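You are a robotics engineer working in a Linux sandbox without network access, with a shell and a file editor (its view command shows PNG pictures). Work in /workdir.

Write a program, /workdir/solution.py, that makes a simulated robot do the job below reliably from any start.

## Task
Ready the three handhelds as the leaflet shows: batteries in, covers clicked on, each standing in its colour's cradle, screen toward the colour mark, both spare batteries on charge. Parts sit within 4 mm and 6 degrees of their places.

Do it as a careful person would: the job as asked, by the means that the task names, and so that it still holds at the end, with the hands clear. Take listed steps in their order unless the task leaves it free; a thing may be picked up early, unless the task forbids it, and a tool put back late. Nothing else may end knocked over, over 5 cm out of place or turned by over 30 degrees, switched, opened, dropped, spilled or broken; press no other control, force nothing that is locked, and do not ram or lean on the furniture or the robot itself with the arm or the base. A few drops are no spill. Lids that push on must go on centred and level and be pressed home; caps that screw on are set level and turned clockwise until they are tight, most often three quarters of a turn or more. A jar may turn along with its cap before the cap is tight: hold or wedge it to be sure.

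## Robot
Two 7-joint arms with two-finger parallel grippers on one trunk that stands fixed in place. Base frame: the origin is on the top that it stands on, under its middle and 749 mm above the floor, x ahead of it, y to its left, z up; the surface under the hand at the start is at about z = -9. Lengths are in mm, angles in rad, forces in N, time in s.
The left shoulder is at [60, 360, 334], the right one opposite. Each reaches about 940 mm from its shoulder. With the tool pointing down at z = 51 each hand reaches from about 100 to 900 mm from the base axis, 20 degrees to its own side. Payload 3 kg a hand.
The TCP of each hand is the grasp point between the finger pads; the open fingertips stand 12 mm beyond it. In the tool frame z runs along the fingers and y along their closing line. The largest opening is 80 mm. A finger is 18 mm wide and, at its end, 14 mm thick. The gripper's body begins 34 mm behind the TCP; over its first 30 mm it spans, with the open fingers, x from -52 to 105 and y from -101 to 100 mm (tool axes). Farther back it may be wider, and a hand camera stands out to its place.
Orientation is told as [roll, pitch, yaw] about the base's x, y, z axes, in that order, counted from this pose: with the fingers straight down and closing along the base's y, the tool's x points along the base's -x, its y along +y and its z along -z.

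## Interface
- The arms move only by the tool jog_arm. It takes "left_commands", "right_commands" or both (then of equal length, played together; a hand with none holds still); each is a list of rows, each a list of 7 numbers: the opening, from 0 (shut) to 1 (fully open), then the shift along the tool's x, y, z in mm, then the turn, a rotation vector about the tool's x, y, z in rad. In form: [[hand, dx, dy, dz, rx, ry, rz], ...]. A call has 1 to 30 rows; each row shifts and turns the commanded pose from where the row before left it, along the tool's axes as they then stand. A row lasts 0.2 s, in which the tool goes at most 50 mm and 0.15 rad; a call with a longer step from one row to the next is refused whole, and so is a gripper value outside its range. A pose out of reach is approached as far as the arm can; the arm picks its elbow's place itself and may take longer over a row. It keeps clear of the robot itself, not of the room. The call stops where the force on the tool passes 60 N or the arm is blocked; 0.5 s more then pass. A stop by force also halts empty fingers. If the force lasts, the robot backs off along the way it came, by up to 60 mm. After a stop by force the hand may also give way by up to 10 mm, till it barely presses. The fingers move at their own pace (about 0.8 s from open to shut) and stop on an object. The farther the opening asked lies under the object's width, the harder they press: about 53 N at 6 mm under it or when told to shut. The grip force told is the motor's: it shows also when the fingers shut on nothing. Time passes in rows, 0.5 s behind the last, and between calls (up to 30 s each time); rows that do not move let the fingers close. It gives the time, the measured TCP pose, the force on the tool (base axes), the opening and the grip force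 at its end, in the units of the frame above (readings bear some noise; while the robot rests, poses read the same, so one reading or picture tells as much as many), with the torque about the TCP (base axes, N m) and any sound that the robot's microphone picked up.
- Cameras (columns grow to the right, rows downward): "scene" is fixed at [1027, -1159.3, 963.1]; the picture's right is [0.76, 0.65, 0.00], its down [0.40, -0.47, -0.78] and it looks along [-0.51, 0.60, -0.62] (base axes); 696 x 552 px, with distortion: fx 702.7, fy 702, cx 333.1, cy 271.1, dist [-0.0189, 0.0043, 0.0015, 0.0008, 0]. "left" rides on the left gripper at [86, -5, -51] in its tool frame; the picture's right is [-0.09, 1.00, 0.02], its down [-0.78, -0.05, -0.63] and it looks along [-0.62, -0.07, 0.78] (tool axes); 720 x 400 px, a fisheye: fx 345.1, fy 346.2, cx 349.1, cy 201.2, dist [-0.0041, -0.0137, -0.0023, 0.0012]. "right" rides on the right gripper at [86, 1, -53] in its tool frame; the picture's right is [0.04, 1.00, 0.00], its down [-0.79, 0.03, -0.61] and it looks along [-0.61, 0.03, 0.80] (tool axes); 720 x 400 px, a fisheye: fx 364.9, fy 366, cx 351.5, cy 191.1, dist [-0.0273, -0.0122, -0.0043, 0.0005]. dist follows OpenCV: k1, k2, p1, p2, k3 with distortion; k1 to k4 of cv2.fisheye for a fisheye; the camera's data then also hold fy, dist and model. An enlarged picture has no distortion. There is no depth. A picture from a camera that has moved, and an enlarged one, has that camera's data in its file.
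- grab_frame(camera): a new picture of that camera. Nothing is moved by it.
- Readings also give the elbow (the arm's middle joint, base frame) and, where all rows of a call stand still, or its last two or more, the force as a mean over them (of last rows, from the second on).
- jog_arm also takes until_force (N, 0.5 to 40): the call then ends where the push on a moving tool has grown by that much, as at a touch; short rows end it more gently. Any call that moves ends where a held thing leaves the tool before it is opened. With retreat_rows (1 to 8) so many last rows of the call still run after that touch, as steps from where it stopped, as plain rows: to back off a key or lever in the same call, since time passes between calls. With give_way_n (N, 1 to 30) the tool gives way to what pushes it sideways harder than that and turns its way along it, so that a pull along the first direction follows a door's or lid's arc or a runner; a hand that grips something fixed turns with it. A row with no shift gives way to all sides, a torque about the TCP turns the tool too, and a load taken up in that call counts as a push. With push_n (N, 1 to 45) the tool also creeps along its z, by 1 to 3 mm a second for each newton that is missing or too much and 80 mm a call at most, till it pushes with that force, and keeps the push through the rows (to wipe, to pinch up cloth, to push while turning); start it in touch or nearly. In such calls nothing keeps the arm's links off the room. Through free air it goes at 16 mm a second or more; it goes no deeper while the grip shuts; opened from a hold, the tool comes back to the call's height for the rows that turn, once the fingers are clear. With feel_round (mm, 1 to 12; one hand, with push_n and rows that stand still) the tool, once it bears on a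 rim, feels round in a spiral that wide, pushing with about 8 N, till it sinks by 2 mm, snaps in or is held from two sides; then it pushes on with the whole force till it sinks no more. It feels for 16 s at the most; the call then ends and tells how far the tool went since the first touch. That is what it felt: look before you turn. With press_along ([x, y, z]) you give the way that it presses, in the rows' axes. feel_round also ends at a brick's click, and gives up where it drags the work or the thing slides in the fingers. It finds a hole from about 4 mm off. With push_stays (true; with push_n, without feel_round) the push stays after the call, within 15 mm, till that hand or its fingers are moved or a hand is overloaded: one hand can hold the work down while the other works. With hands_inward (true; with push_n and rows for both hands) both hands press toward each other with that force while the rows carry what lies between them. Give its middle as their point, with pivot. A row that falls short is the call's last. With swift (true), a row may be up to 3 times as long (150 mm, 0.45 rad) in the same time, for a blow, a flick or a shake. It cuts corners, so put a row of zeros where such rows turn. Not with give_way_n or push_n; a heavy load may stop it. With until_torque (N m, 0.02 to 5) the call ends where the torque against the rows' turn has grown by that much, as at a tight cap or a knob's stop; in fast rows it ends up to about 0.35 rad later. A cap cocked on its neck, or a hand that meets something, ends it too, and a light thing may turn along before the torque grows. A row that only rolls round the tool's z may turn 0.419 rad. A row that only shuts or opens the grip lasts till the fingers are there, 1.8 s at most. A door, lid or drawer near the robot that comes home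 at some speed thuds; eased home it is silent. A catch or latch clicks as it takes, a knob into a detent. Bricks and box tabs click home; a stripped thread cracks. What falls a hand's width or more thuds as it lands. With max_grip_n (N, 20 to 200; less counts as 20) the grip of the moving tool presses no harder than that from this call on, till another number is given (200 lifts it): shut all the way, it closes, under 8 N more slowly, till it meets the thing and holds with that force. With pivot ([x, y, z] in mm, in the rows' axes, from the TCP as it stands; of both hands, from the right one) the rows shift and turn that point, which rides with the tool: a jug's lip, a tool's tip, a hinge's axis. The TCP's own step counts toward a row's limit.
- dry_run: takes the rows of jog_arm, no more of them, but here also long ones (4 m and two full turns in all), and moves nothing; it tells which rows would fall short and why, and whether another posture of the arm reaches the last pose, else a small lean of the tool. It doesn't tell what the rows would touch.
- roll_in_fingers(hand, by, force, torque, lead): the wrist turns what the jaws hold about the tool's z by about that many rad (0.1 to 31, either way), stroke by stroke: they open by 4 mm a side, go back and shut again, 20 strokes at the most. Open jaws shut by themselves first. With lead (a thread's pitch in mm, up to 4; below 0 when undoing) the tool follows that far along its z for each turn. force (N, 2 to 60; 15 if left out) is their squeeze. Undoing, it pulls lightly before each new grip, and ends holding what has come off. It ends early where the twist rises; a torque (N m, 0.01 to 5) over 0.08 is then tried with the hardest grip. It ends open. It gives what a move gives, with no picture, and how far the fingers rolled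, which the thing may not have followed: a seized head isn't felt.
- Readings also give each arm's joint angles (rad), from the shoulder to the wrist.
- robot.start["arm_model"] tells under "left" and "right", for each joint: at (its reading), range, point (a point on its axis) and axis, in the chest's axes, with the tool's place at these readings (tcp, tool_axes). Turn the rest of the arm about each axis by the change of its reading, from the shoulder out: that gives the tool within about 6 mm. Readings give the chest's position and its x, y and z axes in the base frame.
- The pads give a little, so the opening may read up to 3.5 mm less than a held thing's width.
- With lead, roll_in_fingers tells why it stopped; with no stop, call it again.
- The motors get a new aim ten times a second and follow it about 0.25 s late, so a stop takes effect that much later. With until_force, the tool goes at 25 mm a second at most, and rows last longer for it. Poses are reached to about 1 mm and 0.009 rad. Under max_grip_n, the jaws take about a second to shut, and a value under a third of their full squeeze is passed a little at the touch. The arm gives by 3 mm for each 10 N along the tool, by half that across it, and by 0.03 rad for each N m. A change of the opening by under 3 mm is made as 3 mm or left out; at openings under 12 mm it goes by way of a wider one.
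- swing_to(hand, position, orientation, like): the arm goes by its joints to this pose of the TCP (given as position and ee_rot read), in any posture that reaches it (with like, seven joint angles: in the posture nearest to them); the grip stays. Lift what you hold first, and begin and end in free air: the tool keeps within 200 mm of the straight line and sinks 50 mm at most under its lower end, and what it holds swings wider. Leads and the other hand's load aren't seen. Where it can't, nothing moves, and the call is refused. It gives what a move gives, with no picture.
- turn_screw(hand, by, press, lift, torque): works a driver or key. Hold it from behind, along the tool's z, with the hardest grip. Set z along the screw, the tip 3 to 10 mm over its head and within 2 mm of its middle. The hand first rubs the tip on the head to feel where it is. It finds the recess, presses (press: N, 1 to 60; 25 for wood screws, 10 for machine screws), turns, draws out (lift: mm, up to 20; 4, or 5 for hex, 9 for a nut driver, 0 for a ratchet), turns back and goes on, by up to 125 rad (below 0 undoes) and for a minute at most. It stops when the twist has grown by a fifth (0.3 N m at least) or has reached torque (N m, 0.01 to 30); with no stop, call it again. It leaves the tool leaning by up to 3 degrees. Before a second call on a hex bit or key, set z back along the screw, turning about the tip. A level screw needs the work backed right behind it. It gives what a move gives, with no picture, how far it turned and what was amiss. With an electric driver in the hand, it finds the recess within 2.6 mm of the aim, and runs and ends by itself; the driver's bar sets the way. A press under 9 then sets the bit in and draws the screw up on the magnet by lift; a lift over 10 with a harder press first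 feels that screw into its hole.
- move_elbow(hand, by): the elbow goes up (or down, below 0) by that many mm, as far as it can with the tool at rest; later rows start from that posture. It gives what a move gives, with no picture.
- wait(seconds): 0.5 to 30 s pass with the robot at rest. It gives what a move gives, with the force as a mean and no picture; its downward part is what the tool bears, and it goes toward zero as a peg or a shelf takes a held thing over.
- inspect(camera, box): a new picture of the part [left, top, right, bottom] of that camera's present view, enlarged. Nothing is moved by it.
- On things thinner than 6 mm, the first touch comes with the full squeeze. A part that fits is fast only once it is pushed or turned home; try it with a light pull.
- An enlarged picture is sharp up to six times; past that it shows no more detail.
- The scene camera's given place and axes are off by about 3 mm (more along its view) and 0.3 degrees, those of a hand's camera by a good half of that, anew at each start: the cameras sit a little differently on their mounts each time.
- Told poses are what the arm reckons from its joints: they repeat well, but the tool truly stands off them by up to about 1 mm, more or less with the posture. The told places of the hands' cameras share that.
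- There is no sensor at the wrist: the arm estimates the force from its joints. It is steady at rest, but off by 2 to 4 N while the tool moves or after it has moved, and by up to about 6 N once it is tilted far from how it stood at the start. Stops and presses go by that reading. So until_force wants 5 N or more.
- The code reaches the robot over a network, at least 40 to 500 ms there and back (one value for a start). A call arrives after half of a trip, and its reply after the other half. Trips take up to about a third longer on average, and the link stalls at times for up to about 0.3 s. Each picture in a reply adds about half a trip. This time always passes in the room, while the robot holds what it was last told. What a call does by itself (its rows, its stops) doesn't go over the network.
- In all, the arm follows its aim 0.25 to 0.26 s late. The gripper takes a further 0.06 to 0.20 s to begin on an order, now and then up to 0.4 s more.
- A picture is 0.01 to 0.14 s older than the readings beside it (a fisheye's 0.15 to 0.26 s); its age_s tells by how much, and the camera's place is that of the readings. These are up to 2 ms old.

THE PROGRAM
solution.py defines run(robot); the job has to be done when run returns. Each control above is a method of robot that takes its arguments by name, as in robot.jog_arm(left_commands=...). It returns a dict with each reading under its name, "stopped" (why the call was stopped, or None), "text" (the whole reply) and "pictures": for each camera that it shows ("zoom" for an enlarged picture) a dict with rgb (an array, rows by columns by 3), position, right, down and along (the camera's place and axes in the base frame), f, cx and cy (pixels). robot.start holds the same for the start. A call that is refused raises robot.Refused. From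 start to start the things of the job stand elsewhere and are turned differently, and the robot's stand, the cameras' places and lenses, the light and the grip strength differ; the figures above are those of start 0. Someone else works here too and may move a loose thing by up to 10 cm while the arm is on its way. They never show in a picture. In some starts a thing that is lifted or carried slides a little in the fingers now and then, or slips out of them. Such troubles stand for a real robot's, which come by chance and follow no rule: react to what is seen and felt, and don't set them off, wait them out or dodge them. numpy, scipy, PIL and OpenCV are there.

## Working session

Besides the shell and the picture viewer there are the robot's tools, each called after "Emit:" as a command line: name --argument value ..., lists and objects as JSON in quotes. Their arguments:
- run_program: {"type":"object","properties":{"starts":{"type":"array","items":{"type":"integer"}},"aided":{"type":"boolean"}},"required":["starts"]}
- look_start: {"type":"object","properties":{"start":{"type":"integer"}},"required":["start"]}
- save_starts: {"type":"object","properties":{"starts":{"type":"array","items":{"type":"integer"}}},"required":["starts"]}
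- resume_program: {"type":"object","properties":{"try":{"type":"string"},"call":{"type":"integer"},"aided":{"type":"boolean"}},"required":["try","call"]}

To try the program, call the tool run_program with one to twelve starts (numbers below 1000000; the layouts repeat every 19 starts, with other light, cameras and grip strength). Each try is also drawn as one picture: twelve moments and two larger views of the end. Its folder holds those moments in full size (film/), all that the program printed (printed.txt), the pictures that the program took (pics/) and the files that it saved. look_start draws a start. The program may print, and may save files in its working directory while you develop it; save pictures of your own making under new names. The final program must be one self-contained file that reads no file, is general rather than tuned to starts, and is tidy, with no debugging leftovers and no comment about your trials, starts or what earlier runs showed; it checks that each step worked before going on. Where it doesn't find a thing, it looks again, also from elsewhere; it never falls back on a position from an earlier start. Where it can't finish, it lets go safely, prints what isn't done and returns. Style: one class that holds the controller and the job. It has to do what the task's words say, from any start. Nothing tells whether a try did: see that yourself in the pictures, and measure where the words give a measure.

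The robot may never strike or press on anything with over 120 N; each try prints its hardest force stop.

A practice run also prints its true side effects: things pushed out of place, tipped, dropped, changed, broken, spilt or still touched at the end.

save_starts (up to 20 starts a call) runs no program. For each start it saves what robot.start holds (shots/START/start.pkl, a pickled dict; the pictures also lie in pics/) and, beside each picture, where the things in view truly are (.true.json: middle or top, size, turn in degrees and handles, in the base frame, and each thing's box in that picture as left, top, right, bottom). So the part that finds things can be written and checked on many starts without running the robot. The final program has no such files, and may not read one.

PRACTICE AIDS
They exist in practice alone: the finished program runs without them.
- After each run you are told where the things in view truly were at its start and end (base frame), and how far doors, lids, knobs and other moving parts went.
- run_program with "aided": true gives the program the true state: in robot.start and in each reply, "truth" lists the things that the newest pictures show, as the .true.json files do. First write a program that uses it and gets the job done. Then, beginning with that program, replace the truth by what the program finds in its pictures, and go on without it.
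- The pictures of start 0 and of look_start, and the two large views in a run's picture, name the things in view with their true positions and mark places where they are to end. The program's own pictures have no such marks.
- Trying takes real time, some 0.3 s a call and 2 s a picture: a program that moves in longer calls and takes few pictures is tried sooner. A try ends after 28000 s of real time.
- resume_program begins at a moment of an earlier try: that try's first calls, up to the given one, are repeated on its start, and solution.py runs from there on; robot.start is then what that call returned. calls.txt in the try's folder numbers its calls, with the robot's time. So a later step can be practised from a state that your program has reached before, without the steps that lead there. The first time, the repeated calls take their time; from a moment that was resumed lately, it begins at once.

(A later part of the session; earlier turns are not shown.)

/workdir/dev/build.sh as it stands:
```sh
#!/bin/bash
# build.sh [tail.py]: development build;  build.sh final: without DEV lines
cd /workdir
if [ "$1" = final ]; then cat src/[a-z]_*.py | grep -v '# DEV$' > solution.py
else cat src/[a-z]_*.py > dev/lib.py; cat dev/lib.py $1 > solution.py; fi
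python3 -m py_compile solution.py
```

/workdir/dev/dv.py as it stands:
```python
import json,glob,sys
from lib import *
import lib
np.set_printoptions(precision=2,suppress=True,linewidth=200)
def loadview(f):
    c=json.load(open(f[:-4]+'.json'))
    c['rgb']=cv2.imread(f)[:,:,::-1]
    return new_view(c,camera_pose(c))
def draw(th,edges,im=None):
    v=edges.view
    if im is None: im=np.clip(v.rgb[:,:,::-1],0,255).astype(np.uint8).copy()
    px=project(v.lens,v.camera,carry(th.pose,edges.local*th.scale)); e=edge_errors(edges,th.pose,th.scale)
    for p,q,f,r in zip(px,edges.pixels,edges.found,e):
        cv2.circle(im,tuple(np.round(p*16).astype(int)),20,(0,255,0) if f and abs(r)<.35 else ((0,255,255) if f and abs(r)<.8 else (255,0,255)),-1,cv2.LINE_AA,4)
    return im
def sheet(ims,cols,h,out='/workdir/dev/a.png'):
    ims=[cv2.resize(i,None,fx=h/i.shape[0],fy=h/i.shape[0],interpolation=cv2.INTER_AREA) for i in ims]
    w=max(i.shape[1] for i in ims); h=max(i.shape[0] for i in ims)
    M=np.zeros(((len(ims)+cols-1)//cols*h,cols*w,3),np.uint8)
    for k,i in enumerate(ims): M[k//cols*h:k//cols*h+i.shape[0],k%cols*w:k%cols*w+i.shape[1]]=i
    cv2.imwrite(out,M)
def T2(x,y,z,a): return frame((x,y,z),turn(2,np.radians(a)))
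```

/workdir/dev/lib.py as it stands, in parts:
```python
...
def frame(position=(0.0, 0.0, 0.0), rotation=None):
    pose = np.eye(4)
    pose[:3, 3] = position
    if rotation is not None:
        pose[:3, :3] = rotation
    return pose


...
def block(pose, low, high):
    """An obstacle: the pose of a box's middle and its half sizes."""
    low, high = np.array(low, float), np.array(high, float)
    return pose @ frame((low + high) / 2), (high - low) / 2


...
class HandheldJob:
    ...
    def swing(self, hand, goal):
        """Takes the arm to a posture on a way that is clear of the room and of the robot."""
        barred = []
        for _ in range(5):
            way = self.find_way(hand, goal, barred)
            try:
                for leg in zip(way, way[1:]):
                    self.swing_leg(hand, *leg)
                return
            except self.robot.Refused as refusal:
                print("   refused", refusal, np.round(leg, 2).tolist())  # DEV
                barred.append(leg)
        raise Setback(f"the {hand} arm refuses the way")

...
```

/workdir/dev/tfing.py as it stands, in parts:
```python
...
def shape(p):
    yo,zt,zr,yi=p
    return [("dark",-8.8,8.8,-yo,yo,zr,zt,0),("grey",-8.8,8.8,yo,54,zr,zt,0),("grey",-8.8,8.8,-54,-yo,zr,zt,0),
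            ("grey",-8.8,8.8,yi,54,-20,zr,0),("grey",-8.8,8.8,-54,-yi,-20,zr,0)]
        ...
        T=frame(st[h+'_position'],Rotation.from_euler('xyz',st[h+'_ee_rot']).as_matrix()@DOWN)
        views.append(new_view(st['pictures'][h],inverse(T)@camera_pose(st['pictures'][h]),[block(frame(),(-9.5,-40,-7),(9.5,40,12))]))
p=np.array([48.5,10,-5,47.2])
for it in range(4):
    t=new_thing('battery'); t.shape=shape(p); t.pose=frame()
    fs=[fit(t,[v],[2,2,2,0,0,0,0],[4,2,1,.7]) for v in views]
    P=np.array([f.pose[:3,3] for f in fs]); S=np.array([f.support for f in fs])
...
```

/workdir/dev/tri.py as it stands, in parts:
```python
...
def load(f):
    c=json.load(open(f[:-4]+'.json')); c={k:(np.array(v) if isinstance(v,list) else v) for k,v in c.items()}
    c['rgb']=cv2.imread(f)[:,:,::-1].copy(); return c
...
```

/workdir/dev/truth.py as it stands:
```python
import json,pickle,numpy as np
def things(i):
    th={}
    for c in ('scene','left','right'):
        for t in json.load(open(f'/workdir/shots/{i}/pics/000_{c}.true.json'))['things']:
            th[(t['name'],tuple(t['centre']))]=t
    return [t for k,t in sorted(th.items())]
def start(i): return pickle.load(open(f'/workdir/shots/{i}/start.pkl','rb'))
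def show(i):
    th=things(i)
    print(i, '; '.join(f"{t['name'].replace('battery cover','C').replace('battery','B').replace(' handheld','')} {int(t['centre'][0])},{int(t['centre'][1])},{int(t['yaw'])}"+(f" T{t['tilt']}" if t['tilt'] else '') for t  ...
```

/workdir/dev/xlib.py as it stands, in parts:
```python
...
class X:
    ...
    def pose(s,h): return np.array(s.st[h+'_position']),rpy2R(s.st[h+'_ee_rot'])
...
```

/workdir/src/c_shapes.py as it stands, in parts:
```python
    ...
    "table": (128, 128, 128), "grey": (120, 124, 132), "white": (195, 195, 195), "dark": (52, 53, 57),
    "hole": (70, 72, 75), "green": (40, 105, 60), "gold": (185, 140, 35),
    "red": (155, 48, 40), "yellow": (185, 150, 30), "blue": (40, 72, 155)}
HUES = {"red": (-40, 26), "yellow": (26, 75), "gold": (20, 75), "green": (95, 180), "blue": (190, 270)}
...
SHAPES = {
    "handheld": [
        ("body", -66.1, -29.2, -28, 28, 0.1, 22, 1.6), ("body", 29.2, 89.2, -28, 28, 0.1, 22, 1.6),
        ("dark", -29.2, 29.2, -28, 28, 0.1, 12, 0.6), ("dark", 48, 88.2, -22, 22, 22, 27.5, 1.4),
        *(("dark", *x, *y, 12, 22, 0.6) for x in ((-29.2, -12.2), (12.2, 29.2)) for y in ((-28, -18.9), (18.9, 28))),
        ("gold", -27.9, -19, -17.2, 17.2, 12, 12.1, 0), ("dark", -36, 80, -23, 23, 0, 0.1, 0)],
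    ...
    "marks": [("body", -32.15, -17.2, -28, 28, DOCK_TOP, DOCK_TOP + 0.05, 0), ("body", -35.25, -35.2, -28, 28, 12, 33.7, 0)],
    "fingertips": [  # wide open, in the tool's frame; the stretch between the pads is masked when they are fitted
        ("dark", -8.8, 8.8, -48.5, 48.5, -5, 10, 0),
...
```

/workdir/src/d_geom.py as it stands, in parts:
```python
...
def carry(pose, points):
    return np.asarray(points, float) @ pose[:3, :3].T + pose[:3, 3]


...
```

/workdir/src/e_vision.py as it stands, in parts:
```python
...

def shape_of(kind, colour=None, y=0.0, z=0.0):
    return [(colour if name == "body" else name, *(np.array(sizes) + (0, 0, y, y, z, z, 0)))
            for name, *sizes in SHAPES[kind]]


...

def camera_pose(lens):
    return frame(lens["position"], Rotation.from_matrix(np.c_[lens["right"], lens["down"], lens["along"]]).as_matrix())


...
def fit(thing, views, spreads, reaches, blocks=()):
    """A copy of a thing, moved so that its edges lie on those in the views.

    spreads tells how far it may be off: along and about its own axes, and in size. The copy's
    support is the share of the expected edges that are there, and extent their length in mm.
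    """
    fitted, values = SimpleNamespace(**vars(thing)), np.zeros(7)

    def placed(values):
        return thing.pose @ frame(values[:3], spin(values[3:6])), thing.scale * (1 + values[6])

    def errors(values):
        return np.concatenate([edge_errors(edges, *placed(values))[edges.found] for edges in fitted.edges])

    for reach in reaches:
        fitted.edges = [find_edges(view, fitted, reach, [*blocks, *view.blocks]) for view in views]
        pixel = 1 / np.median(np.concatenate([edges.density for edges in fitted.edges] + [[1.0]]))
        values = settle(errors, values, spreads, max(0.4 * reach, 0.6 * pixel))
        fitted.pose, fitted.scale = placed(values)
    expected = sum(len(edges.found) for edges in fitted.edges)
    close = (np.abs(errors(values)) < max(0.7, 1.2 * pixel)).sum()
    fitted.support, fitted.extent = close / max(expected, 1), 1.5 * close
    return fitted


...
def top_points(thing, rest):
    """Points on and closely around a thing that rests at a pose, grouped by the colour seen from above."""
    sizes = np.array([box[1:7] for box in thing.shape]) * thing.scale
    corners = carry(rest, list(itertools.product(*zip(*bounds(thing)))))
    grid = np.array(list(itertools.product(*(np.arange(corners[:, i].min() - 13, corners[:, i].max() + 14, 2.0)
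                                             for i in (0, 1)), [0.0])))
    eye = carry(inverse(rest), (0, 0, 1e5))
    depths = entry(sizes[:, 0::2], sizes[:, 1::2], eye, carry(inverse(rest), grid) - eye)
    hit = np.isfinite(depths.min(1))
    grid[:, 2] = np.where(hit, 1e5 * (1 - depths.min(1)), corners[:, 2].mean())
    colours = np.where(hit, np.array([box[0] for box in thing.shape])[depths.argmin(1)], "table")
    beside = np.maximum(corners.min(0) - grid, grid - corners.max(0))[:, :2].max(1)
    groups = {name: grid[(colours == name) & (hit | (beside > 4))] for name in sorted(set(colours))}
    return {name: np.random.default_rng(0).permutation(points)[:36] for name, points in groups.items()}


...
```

View /workdir/dev/a.png

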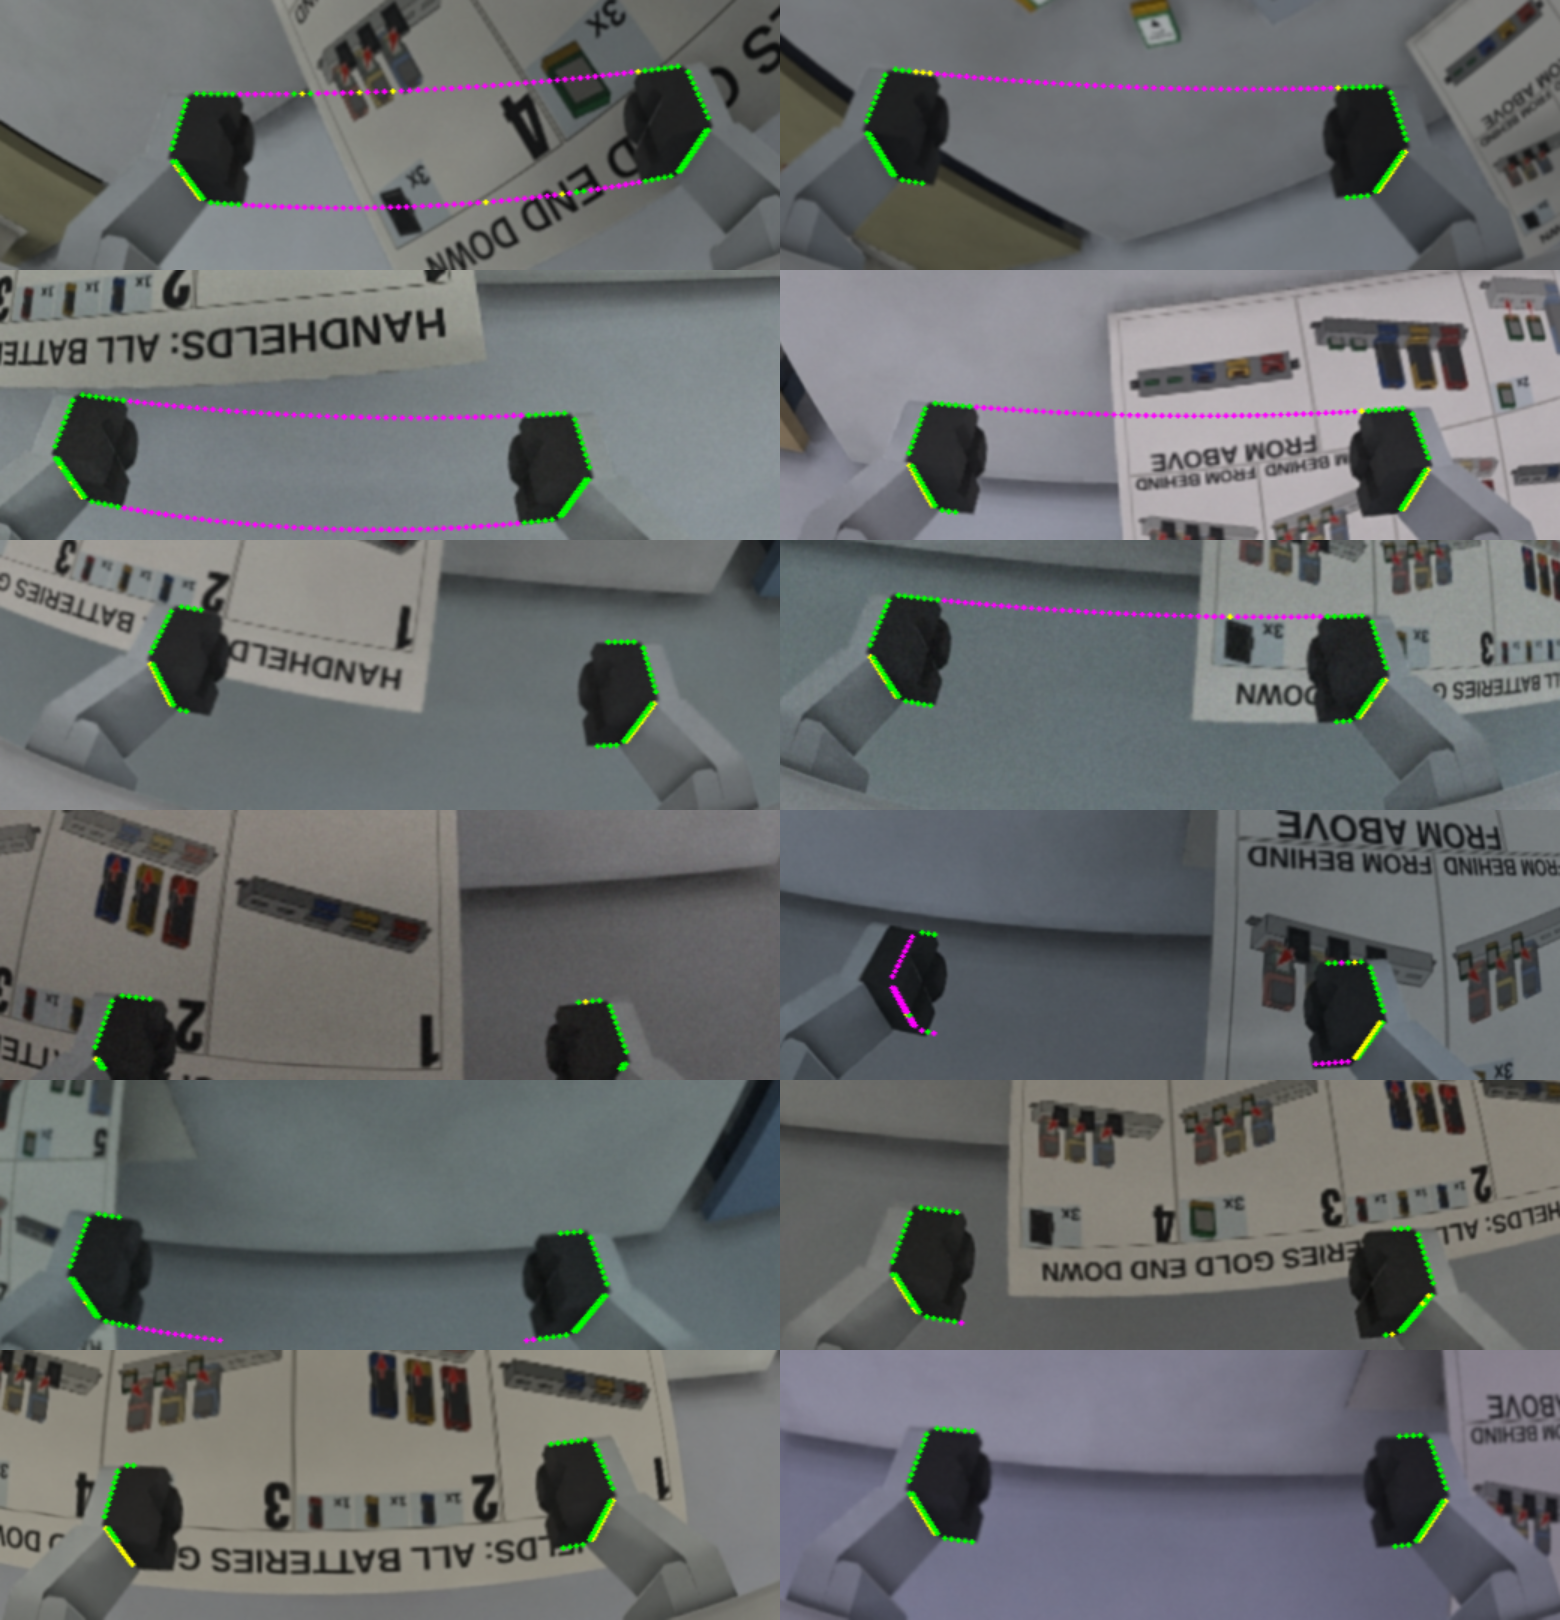

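```bash
cd /workdir && python3 - <<'EOF'
import re
s=open('src/c_shapes.py').read()
s=s.replace('''"gold": (185, 140, 35),
''','''"gold": (185, 140, 35), "any": (np.nan,) * 3,
''')
open('src/c_shapes.py','w').write(s)
s=open('dev/tfing.py').read()
a=s.index('    return [("dark"'); b=s.index('mask=')
s=s[:a]+'''    return [("dark",-8.8,8.8,40,yo,zr,zt,0),("dark",-8.8,8.8,-yo,-40,zr,zt,0),("any",-8.8,8.8,-40,40,zr,zt,0),
            ("any",-8.8,8.8,46,54,-20,zr,0),("any",-8.8,8.8,-54,-46,-20,zr,0)]
'''+s[b:]
s=s.replace(",[block(frame(),(-9.5,-40,-7),(9.5,40,12))]","").replace("[2,2,2,0,0,0,0],[4,2,1,.7]","[4,4,4,0,0,0,0],[7,5,3,1.5,.7]").replace("m['yi']","0").replace("range(4)","range(5)")
open('dev/tfing.py','w').write(s)
EOF
dev/build.sh; cd dev; python3 -W ignore tfing.py; cat ba.py
```

```text
[48.5 10.  -5.  47.2] mean [ 0.71 -0.25 -0.95] sd [1.5  1.2  2.01] sup [0.64 0.96 1.  ] 36
{'yo': (np.float64(-0.018), np.float64(0.05), 1384), 'zt': (np.float64(0.092), np.float64(0.17), 770), 'zr': (np.float64(0.166), np.float64(0.2), 461), 'yi': (np.float64(nan), np.float64(nan), 0)}
[48.96  9.49 -5.42 47.55] mean [ 0.11 -0.33 -0.16] sd [1.61 1.19 2.03] sup [0.58 0.97 1.  ] 36
{'yo': (np.float64(-0.006), np.float64(0.07), 1401), 'zt': (np.float64(0.025), np.float64(0.17), 768), 'zr': (np.float64(0.031), np.float64(0.19), 467), 'yi': (np.float64(nan), np.float64(nan), 0)}
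[49.04  9.39 -5.49 47.6 ] mean [-0.   -0.33  0.  ] sd [1.61 1.19 2.03] sup [0.58 0.97 1.  ] 36
{'yo': (np.float64(-0.004), np.float64(0.07), 1401), 'zt': (np.float64(0.003), np.float64(0.17), 768), 'zr': (np.float64(0.002), np.float64(0.2), 469), 'yi': (np.float64(nan), np.float64(nan), 0)}
[49.04  9.39 -5.49 47.6 ] mean [-0.01 -0.33  0.01] sd [1.61 1.19 2.03] sup [0.58 0.97 1.  ] 36
{'yo': (np.float64(-0.003), np.float64(0.07), 1401), 'zt': (np.float64(0.001), np.float64(0.17), 768), 'zr': (np.float64(-0.001), np.float64(0.21), 469), 'yi': (np.float64(nan), np.float64(nan), 0)}
[49.04  9.39 -5.48 47.6 ] mean [-0.   -0.33  0.  ] sd [1.61 1.19 2.03] sup [0.58 0.97 1.  ] 36
{'yo': (np.float64(-0.003), np.float64(0.07), 1401), 'zt': (np.float64(0.001), np.float64(0.17), 768), 'zr': (np.float64(-0.003), np.float64(0.21), 469), 'yi': (np.float64(nan), np.float64(nan), 0)}
[[ 2.05  0.14 -1.95]
 [-0.5   0.3  -0.05]] [2.8 0.6 2.2 4.9 2.3 1.5 1.7 5.3 2.5 3.  2.8 1.9 1.3 4.1 2.3 2.6 2.8 1.  2.6 4.4 2.5 5.3 4.6 3.8 1.6 1.9 3.8 2.  0.6 4.1 4.4 5.1 1.4 2.1 4.3 1.2 1.1 2.4 1.6 2.1 4.3 3.  2.7 3.1 0.6 2.9 1.4 2.9 3.3
 1.8 1.5 5.5 0.3 1.1 1.4 3.3 1.9 1.5 2.2 1.5 1.8 4.1 1.7 2.9 1.7 1.2 2.5 1.7 2.  1.9 2.3 1.1 3.  5.2 5.4 1.1 1.9 3.5]
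[-0.28 -0.43 -0.27]
from dv import *
import pickle
from truth import start
st=start(0); tool=frame(st['right_position'],Rotation.from_euler('xyz',st['right_ee_rot']).as_matrix()@DOWN); mount=inverse(tool)@camera_pose(st['pictures']['right'])
Z6=sorted(glob.glob('../runs/006_start0/pics/*zoom.png')); Z10=sorted(glob.glob('../runs/010_start0/pics/*zoom.png'))
V={'handheld':Z6[:9],'cover':Z6[9:12],'battery':Z10[:6],'dock':Z10[6:21]}
V={k:[loadview(f) for f in v] for k,v in V.items()}
for vs in V.values():
    for v in vs: v.told=v.camera
d=dict(foot=-66.5,bay=29.3,head=91.3,hw=28.6,h0=0.,ht=22.4,floor=12,post=12.5,pin=19.2,pt=22.4,pad0=49,pad1=89,padw=22.3,padt=28.4,g0=-28,g1=-19,gw=17.5,fw=28.6,
 b0=-28.6,b1=-18.5,bw=18.3,bt=12.2,l0=-13,l1=24,lw=15.2,cl=36.7,cw=25.5,c0=8,ct=13.8,tl=11.5,tw=25,
 pitch=91,dh=40.5,df=-36,db=32,d0=-275,d1=138,mw=28,m0=-33,m1=-17,f0=12.2,f1=34.4,pw=29.5,pd=12.2,s1=-167.5,s2=-228.5,sw=19.5,sd=7.5,sx=0,hr=1.5,br=1.,cr=.8,pr=1.2)
def shapes(d):
    globals().update(d)
    return {'handheld':[("body",foot,-bay,-hw,hw,h0,ht,hr),("body",bay,head,-hw,hw,h0,ht,hr),("dark",-bay,bay,-fw,fw,h0,floor,.6)]
      +[("dark",a,b,c,e,floor,pt,.6) for a,b in((-bay,-post),(post,bay)) for c,e in ((-fw,-pin),(pin,fw))]
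      +[("dark",pad0,pad1,-padw,padw,ht,padt,pr),("gold",g0,g1,-gw,gw,floor,floor+.1,0)],
     'battery':[("green",b1,-b0,-bw,bw,0,bt,br),("gold",b0,b1,-bw,bw,0,bt,br),("white",l0,l1,-lw,lw,bt,bt+.05,0)],
     'cover':[("dark",-cl,cl,-cw,cw,c0,ct,cr),("dark",-tl,tl,-tw,-19.5,0,c0,cr),("dark",-tl,tl,19.5,tw,0,c0,cr)],
     'dock':[("grey",df,db,d0,d1,0,dh,0)]+[b for c,y in(("red",pitch),("yellow",0),("blue",-pitch)) for b in [(c,m0,m1,y-mw,y+mw,dh,dh+.05,0),(c,df-.05,df,y-mw,y+mw,f0,f1,0),("hole",-pd,pd,y-pw,y+pw,dh,dh+.05,0)]]
       +[("hole",sx-sd,sx+sd,y-sw,y+sw,dh,dh+.05,0) for y in (s1,s2)]}
P0={'handheld':T2(411,-348,-9,32)@frame((-12,0,0)),'cover':T2(493,-624,-9,111),'battery':T2(596,-549,-9,129),'dock':T2(409.7,-146,-9,40.3)}
if __name__=='__main__':
    lib.SHAPES.update(shapes(d))
    TH={}
    for k in V:
        best=None
        for dx,dy in ([(0,0)] if k!='dock' else [(0,0)]):
            t=fit(SimpleNamespace(kind=k,colour='red',pose=P0[k]@frame((dx,dy,0)),scale=1.),V[k][:6],[10,10,0,0,0,.1,0],[4,3] if k=='dock' else [4,3])
            if best is None or t.extent>best.extent: best=t
        TH[k]=best; print(k,best.pose[:3,3],best.support)
    keys=list(d); names=list(V); nv=sum(len(v) for v in V.values())
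    x=np.zeros(6+1+3*4+len(keys)+3*nv); d0_=dict(d); base={k:TH[k].pose for k in V}
    def apply(x):
        E=frame(x[:3],spin(x[3:6])); i=19+len(keys)
        for vs in V.values():
            for v in vs: v.camera=frame(x[i:i+3])@v.told@E; i+=3
        for n,k in enumerate(names): TH[k].pose=base[k]@frame((x[7+3*n],x[8+3*n],x[6]),turn(2,x[9+3*n]))
        return shapes({k:d0_[k]+x[19+n] for n,k in enumerate(keys)})
    for reach in (4,3,2,1.5,1,.8,.6,.5):
        S0=apply(x); lib.SHAPES.update(S0)
        ED={k:[find_edges(v,TH[k],reach) for v in V[k]] for k in V}
        for k in V:
            B=np.array([b[1:] for b in S0[k]])
            for e in ED[k]:
                lo,hi,r=B[e.owners,0:6:2],B[e.owners,1:6:2],B[e.owners,6:7]
                inner=np.clip(e.local,lo+r,hi-r); e.w=(inner-lo-r)/(hi-lo-2*r); e.n=(e.local-inner)/np.maximum(r,1e-6)
        def err(x):
            S=apply(x); out=[]
            for k in V:
                B=np.array([b[1:] for b in S[k]])
                for e in ED[k]:
                    lo,hi,r=B[e.owners,0:6:2],B[e.owners,1:6:2],B[e.owners,6:7]
                    e.local=lo+r+e.w*(hi-lo-2*r)+e.n*r
                    out.append(edge_errors(e,TH[k].pose,1.)[e.found])
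            return np.concatenate(out)
        x=settle(err,x,[3]*3+[.005]*3+[2]+[5,5,.05]*4+[.3 if k in('hr','br','cr','pr') else 4 for k in keys]+[.3]*3*nv,reach*.4,3)
        e=err(x); print(reach,np.median(np.abs(e)),x[:3],x[3:6]*1000,x[6])
    dd={k:round(float(d0_[k]+x[19+n]),2) for n,k in enumerate(keys)}; print(dd)
    print('view offsets rms',x[19+len(keys):].reshape(-1,3).std(0))
    for k in V: print(k,TH[k].pose[:3,3],np.degrees(np.arctan2(TH[k].pose[1,0],TH[k].pose[0,0])))
    pickle.dump((dd,x[:6]),open('ba.pkl','wb'))
    sheet([draw(TH[k],ED[k][i]) for k,i in (('handheld',0),('handheld',3),('handheld',4),('cover',1),('battery',2),('dock',0),('dock',5),('dock',6))],4,480)
```

```bash
cd /workdir && python3 - <<'EOF'
s=open('src/c_shapes.py').read()
a=s.index('    "fingertips"')
s=s[:a]+'''    "fingertips": [  # wide open, in the tool's frame; no edges are looked for around the colour "any"
        ("any", -8.8, 8.8, -40, 40, -5.5, 9.4, 0),
        *(("dark", -8.8, 8.8, *y, -5.5, 9.4, 0) for y in ((-49, -40), (40, 49))),
        *(("any", -8.8, 8.8, *y, -20, -5.5, 0) for y in ((-54, -46), (46, 54)))],
}

'''
open('src/c_shapes.py','w').write(s)

s=open('src/e_vision.py').read()
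a=s.index('def shape_of'); b=s.index('def camera_pose')
s=s[:a]+s[b:]
things='''
# ---------------------------------------------------------------- things

def shape_of(kind, colour=None, y=0.0, z=0.0):
    return [(colour if name == "body" else name, *(np.array(sizes) + (0, 0, y, y, z, z, 0)))
            for name, *sizes in SHAPES[kind]]


def new_thing(kind, colour=None, scale=1.0, pose=None):
    """A thing of the job. While a hand holds it, in_hand is its pose in that tool's frame."""
    return SimpleNamespace(kind=kind, colour=colour, name=f"{colour} {kind}" if colour else kind, scale=scale,
                           shape=shape_of(kind, colour), pose=pose, found=False, done=False, hand=None, in_hand=None)


def altered(thing, **changes):
    return SimpleNamespace(**{**vars(thing), **changes})


def bounds(thing):
    boxes = np.array([box[1:7] for box in thing.shape]) * thing.scale
    return boxes[:, 0::2].min(0), boxes[:, 1::2].max(0)


def middle_of(thing):
    return carry(thing.pose, np.mean(bounds(thing), 0))


def points_of(thing, pose, spacing=30):
    """A grid of points that fills the box around a thing at a pose."""
    lines = (np.linspace(low, high, 2 + int((high - low) / spacing)) for low, high in zip(*bounds(thing)))
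    return carry(pose, list(itertools.product(*lines)))


def hull_of(thing, margin=0.0):
    low, high = bounds(thing)
    return block(thing.pose, low - margin, high + margin)


def blocks_of(thing):
    return [block(thing.pose, *np.reshape(box[1:7], (3, 2)).T * thing.scale) for box in thing.shape]

'''
open('src/e_things.py','w').write(things)
s=s.replace("fitted, values = SimpleNamespace(**vars(thing)), np.zeros(7)","fitted, values = altered(thing), np.zeros(7)")
s=s.replace("corners = carry(rest, list(itertools.product(*zip(*bounds(thing)))))","corners = points_of(thing, rest)")
open('src/e_vision.py','w').write(s+"\n")
EOF
tail -c 300 src/d_geom.py; python3 - <<'EOF'
import pickle
st=pickle.load(open('/workdir/shots/0/start.pkl','rb'))
print(st.keys()); print(st['arm_model']['right']['range']); print({k:v for k,v in st['pictures']['left'].items() if k!='rgb'})
EOF
cat runs/010_start0/printed.txt | tail -30 | cut -c1-600
```

```text
* third[:, 0, 2])
    q2 = flip * np.arccos(np.clip(third[:, 2, 2], -1, 1))
    q3 = np.arctan2(flip * third[:, 2, 1], -flip * third[:, 2, 0])
    joints = np.stack([side * q1, q2, side * q3, q4, side * q5, q6, q7], 1)
    return joints[((joints >= limits[:, 0]) & (joints <= limits[:, 1])).all(1)]

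dict_keys(['stopped', 'text', 'clock', 'left_position', 'left_ee_rot', 'left_force', 'left_moment', 'left_opening', 'left_finger_force', 'left_joint angles', 'left_elbow', 'right_position', 'right_ee_rot', 'right_force', 'right_moment', 'right_opening', 'right_finger_force', 'right_joint angles', 'right_elbow', 'chest position', 'chest axes', 'pictures', 'arm_model'])
[[-2.86234, 2.86234], [-1.72788, 1.72788], [-2.86234, 2.86234], [0.10472, 3.03687], [-2.86234, 2.86234], [-0.57596, 3.12414], [-3.64774, 2.07694]]
{'position': array([511. , -13.3, 325.8]), 'right': array([ 0.0857,  0.996 , -0.0219]), 'down': array([ 0.7766, -0.0531,  0.6278]), 'along': array([ 0.6242, -0.0707, -0.7781]), 'f': 345.1, 'cx': 349.1, 'cy': 201.2, 'fy': 346.2, 'dist': array([-0.0041, -0.0137, -0.0023,  0.0012]), 'model': 'fisheye', 'age_s': 0.245}
   posture off [ 1.33 -0.01 -1.22  2.49  0.21  0.76  0.92] [ 1.09 -0.01 -0.98  2.48  0.22  0.76  0.91]
35.6 53.4
None [ 1.1 -1.7 -1.5]
   refused it found no way there; nothing moved [[1.05, 1.09, -1.35, 2.29, -2.13, 0.86, -2.84], [0.95, 0.37, -1.38, 2.32, 0.02, 0.13, 0.56]]
   refused it found no way there; nothing moved [[1.05, 1.09, -1.35, 2.29, -2.13, 0.86, -2.84], [0.77, 0.51, -1.4, 2.32, -0.35, 0.33, -0.82]]
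49.9 53.1
None [-0.6  0.6 -2.1]
   refused it found no way there; nothing moved [[1.05, 1.09, -1.35, 2.29, -2.13, 0.85, -2.84], [0.95, 0.37, -1.38, 2.32, 0.02, 0.13, 0.56]]
   refused it found no way there; nothing moved [[1.05, 1.09, -1.35, 2.29, -2.13, 0.85, -2.84], [0.89, 0.62, -1.3, 2.26, -0.33, 0.47, 0.01]]
   refused it found no way there; nothing moved [[1.05, 1.09, -1.35, 2.29, -2.13, 0.85, -2.84], [1.26, 0.56, -1.24, 2.08, -0.75, 0.47, -1.46]]
   refused it found no way there; nothing moved [[1.05, 1.09, -1.35, 2.29, -2.13, 0.85, -2.84], [1.02, 0.62, -1.23, 2.15, -1.05, 0.48, -1.06]]
   refused it found no way there; nothing moved [[1.03, 0.65, -1.3, 2.26, -1.12, 0.66, -1.61], [0.95, 0.37, -1.38, 2.32, 0.02, 0.13, 0.56]]
the right arm refuses the way
```

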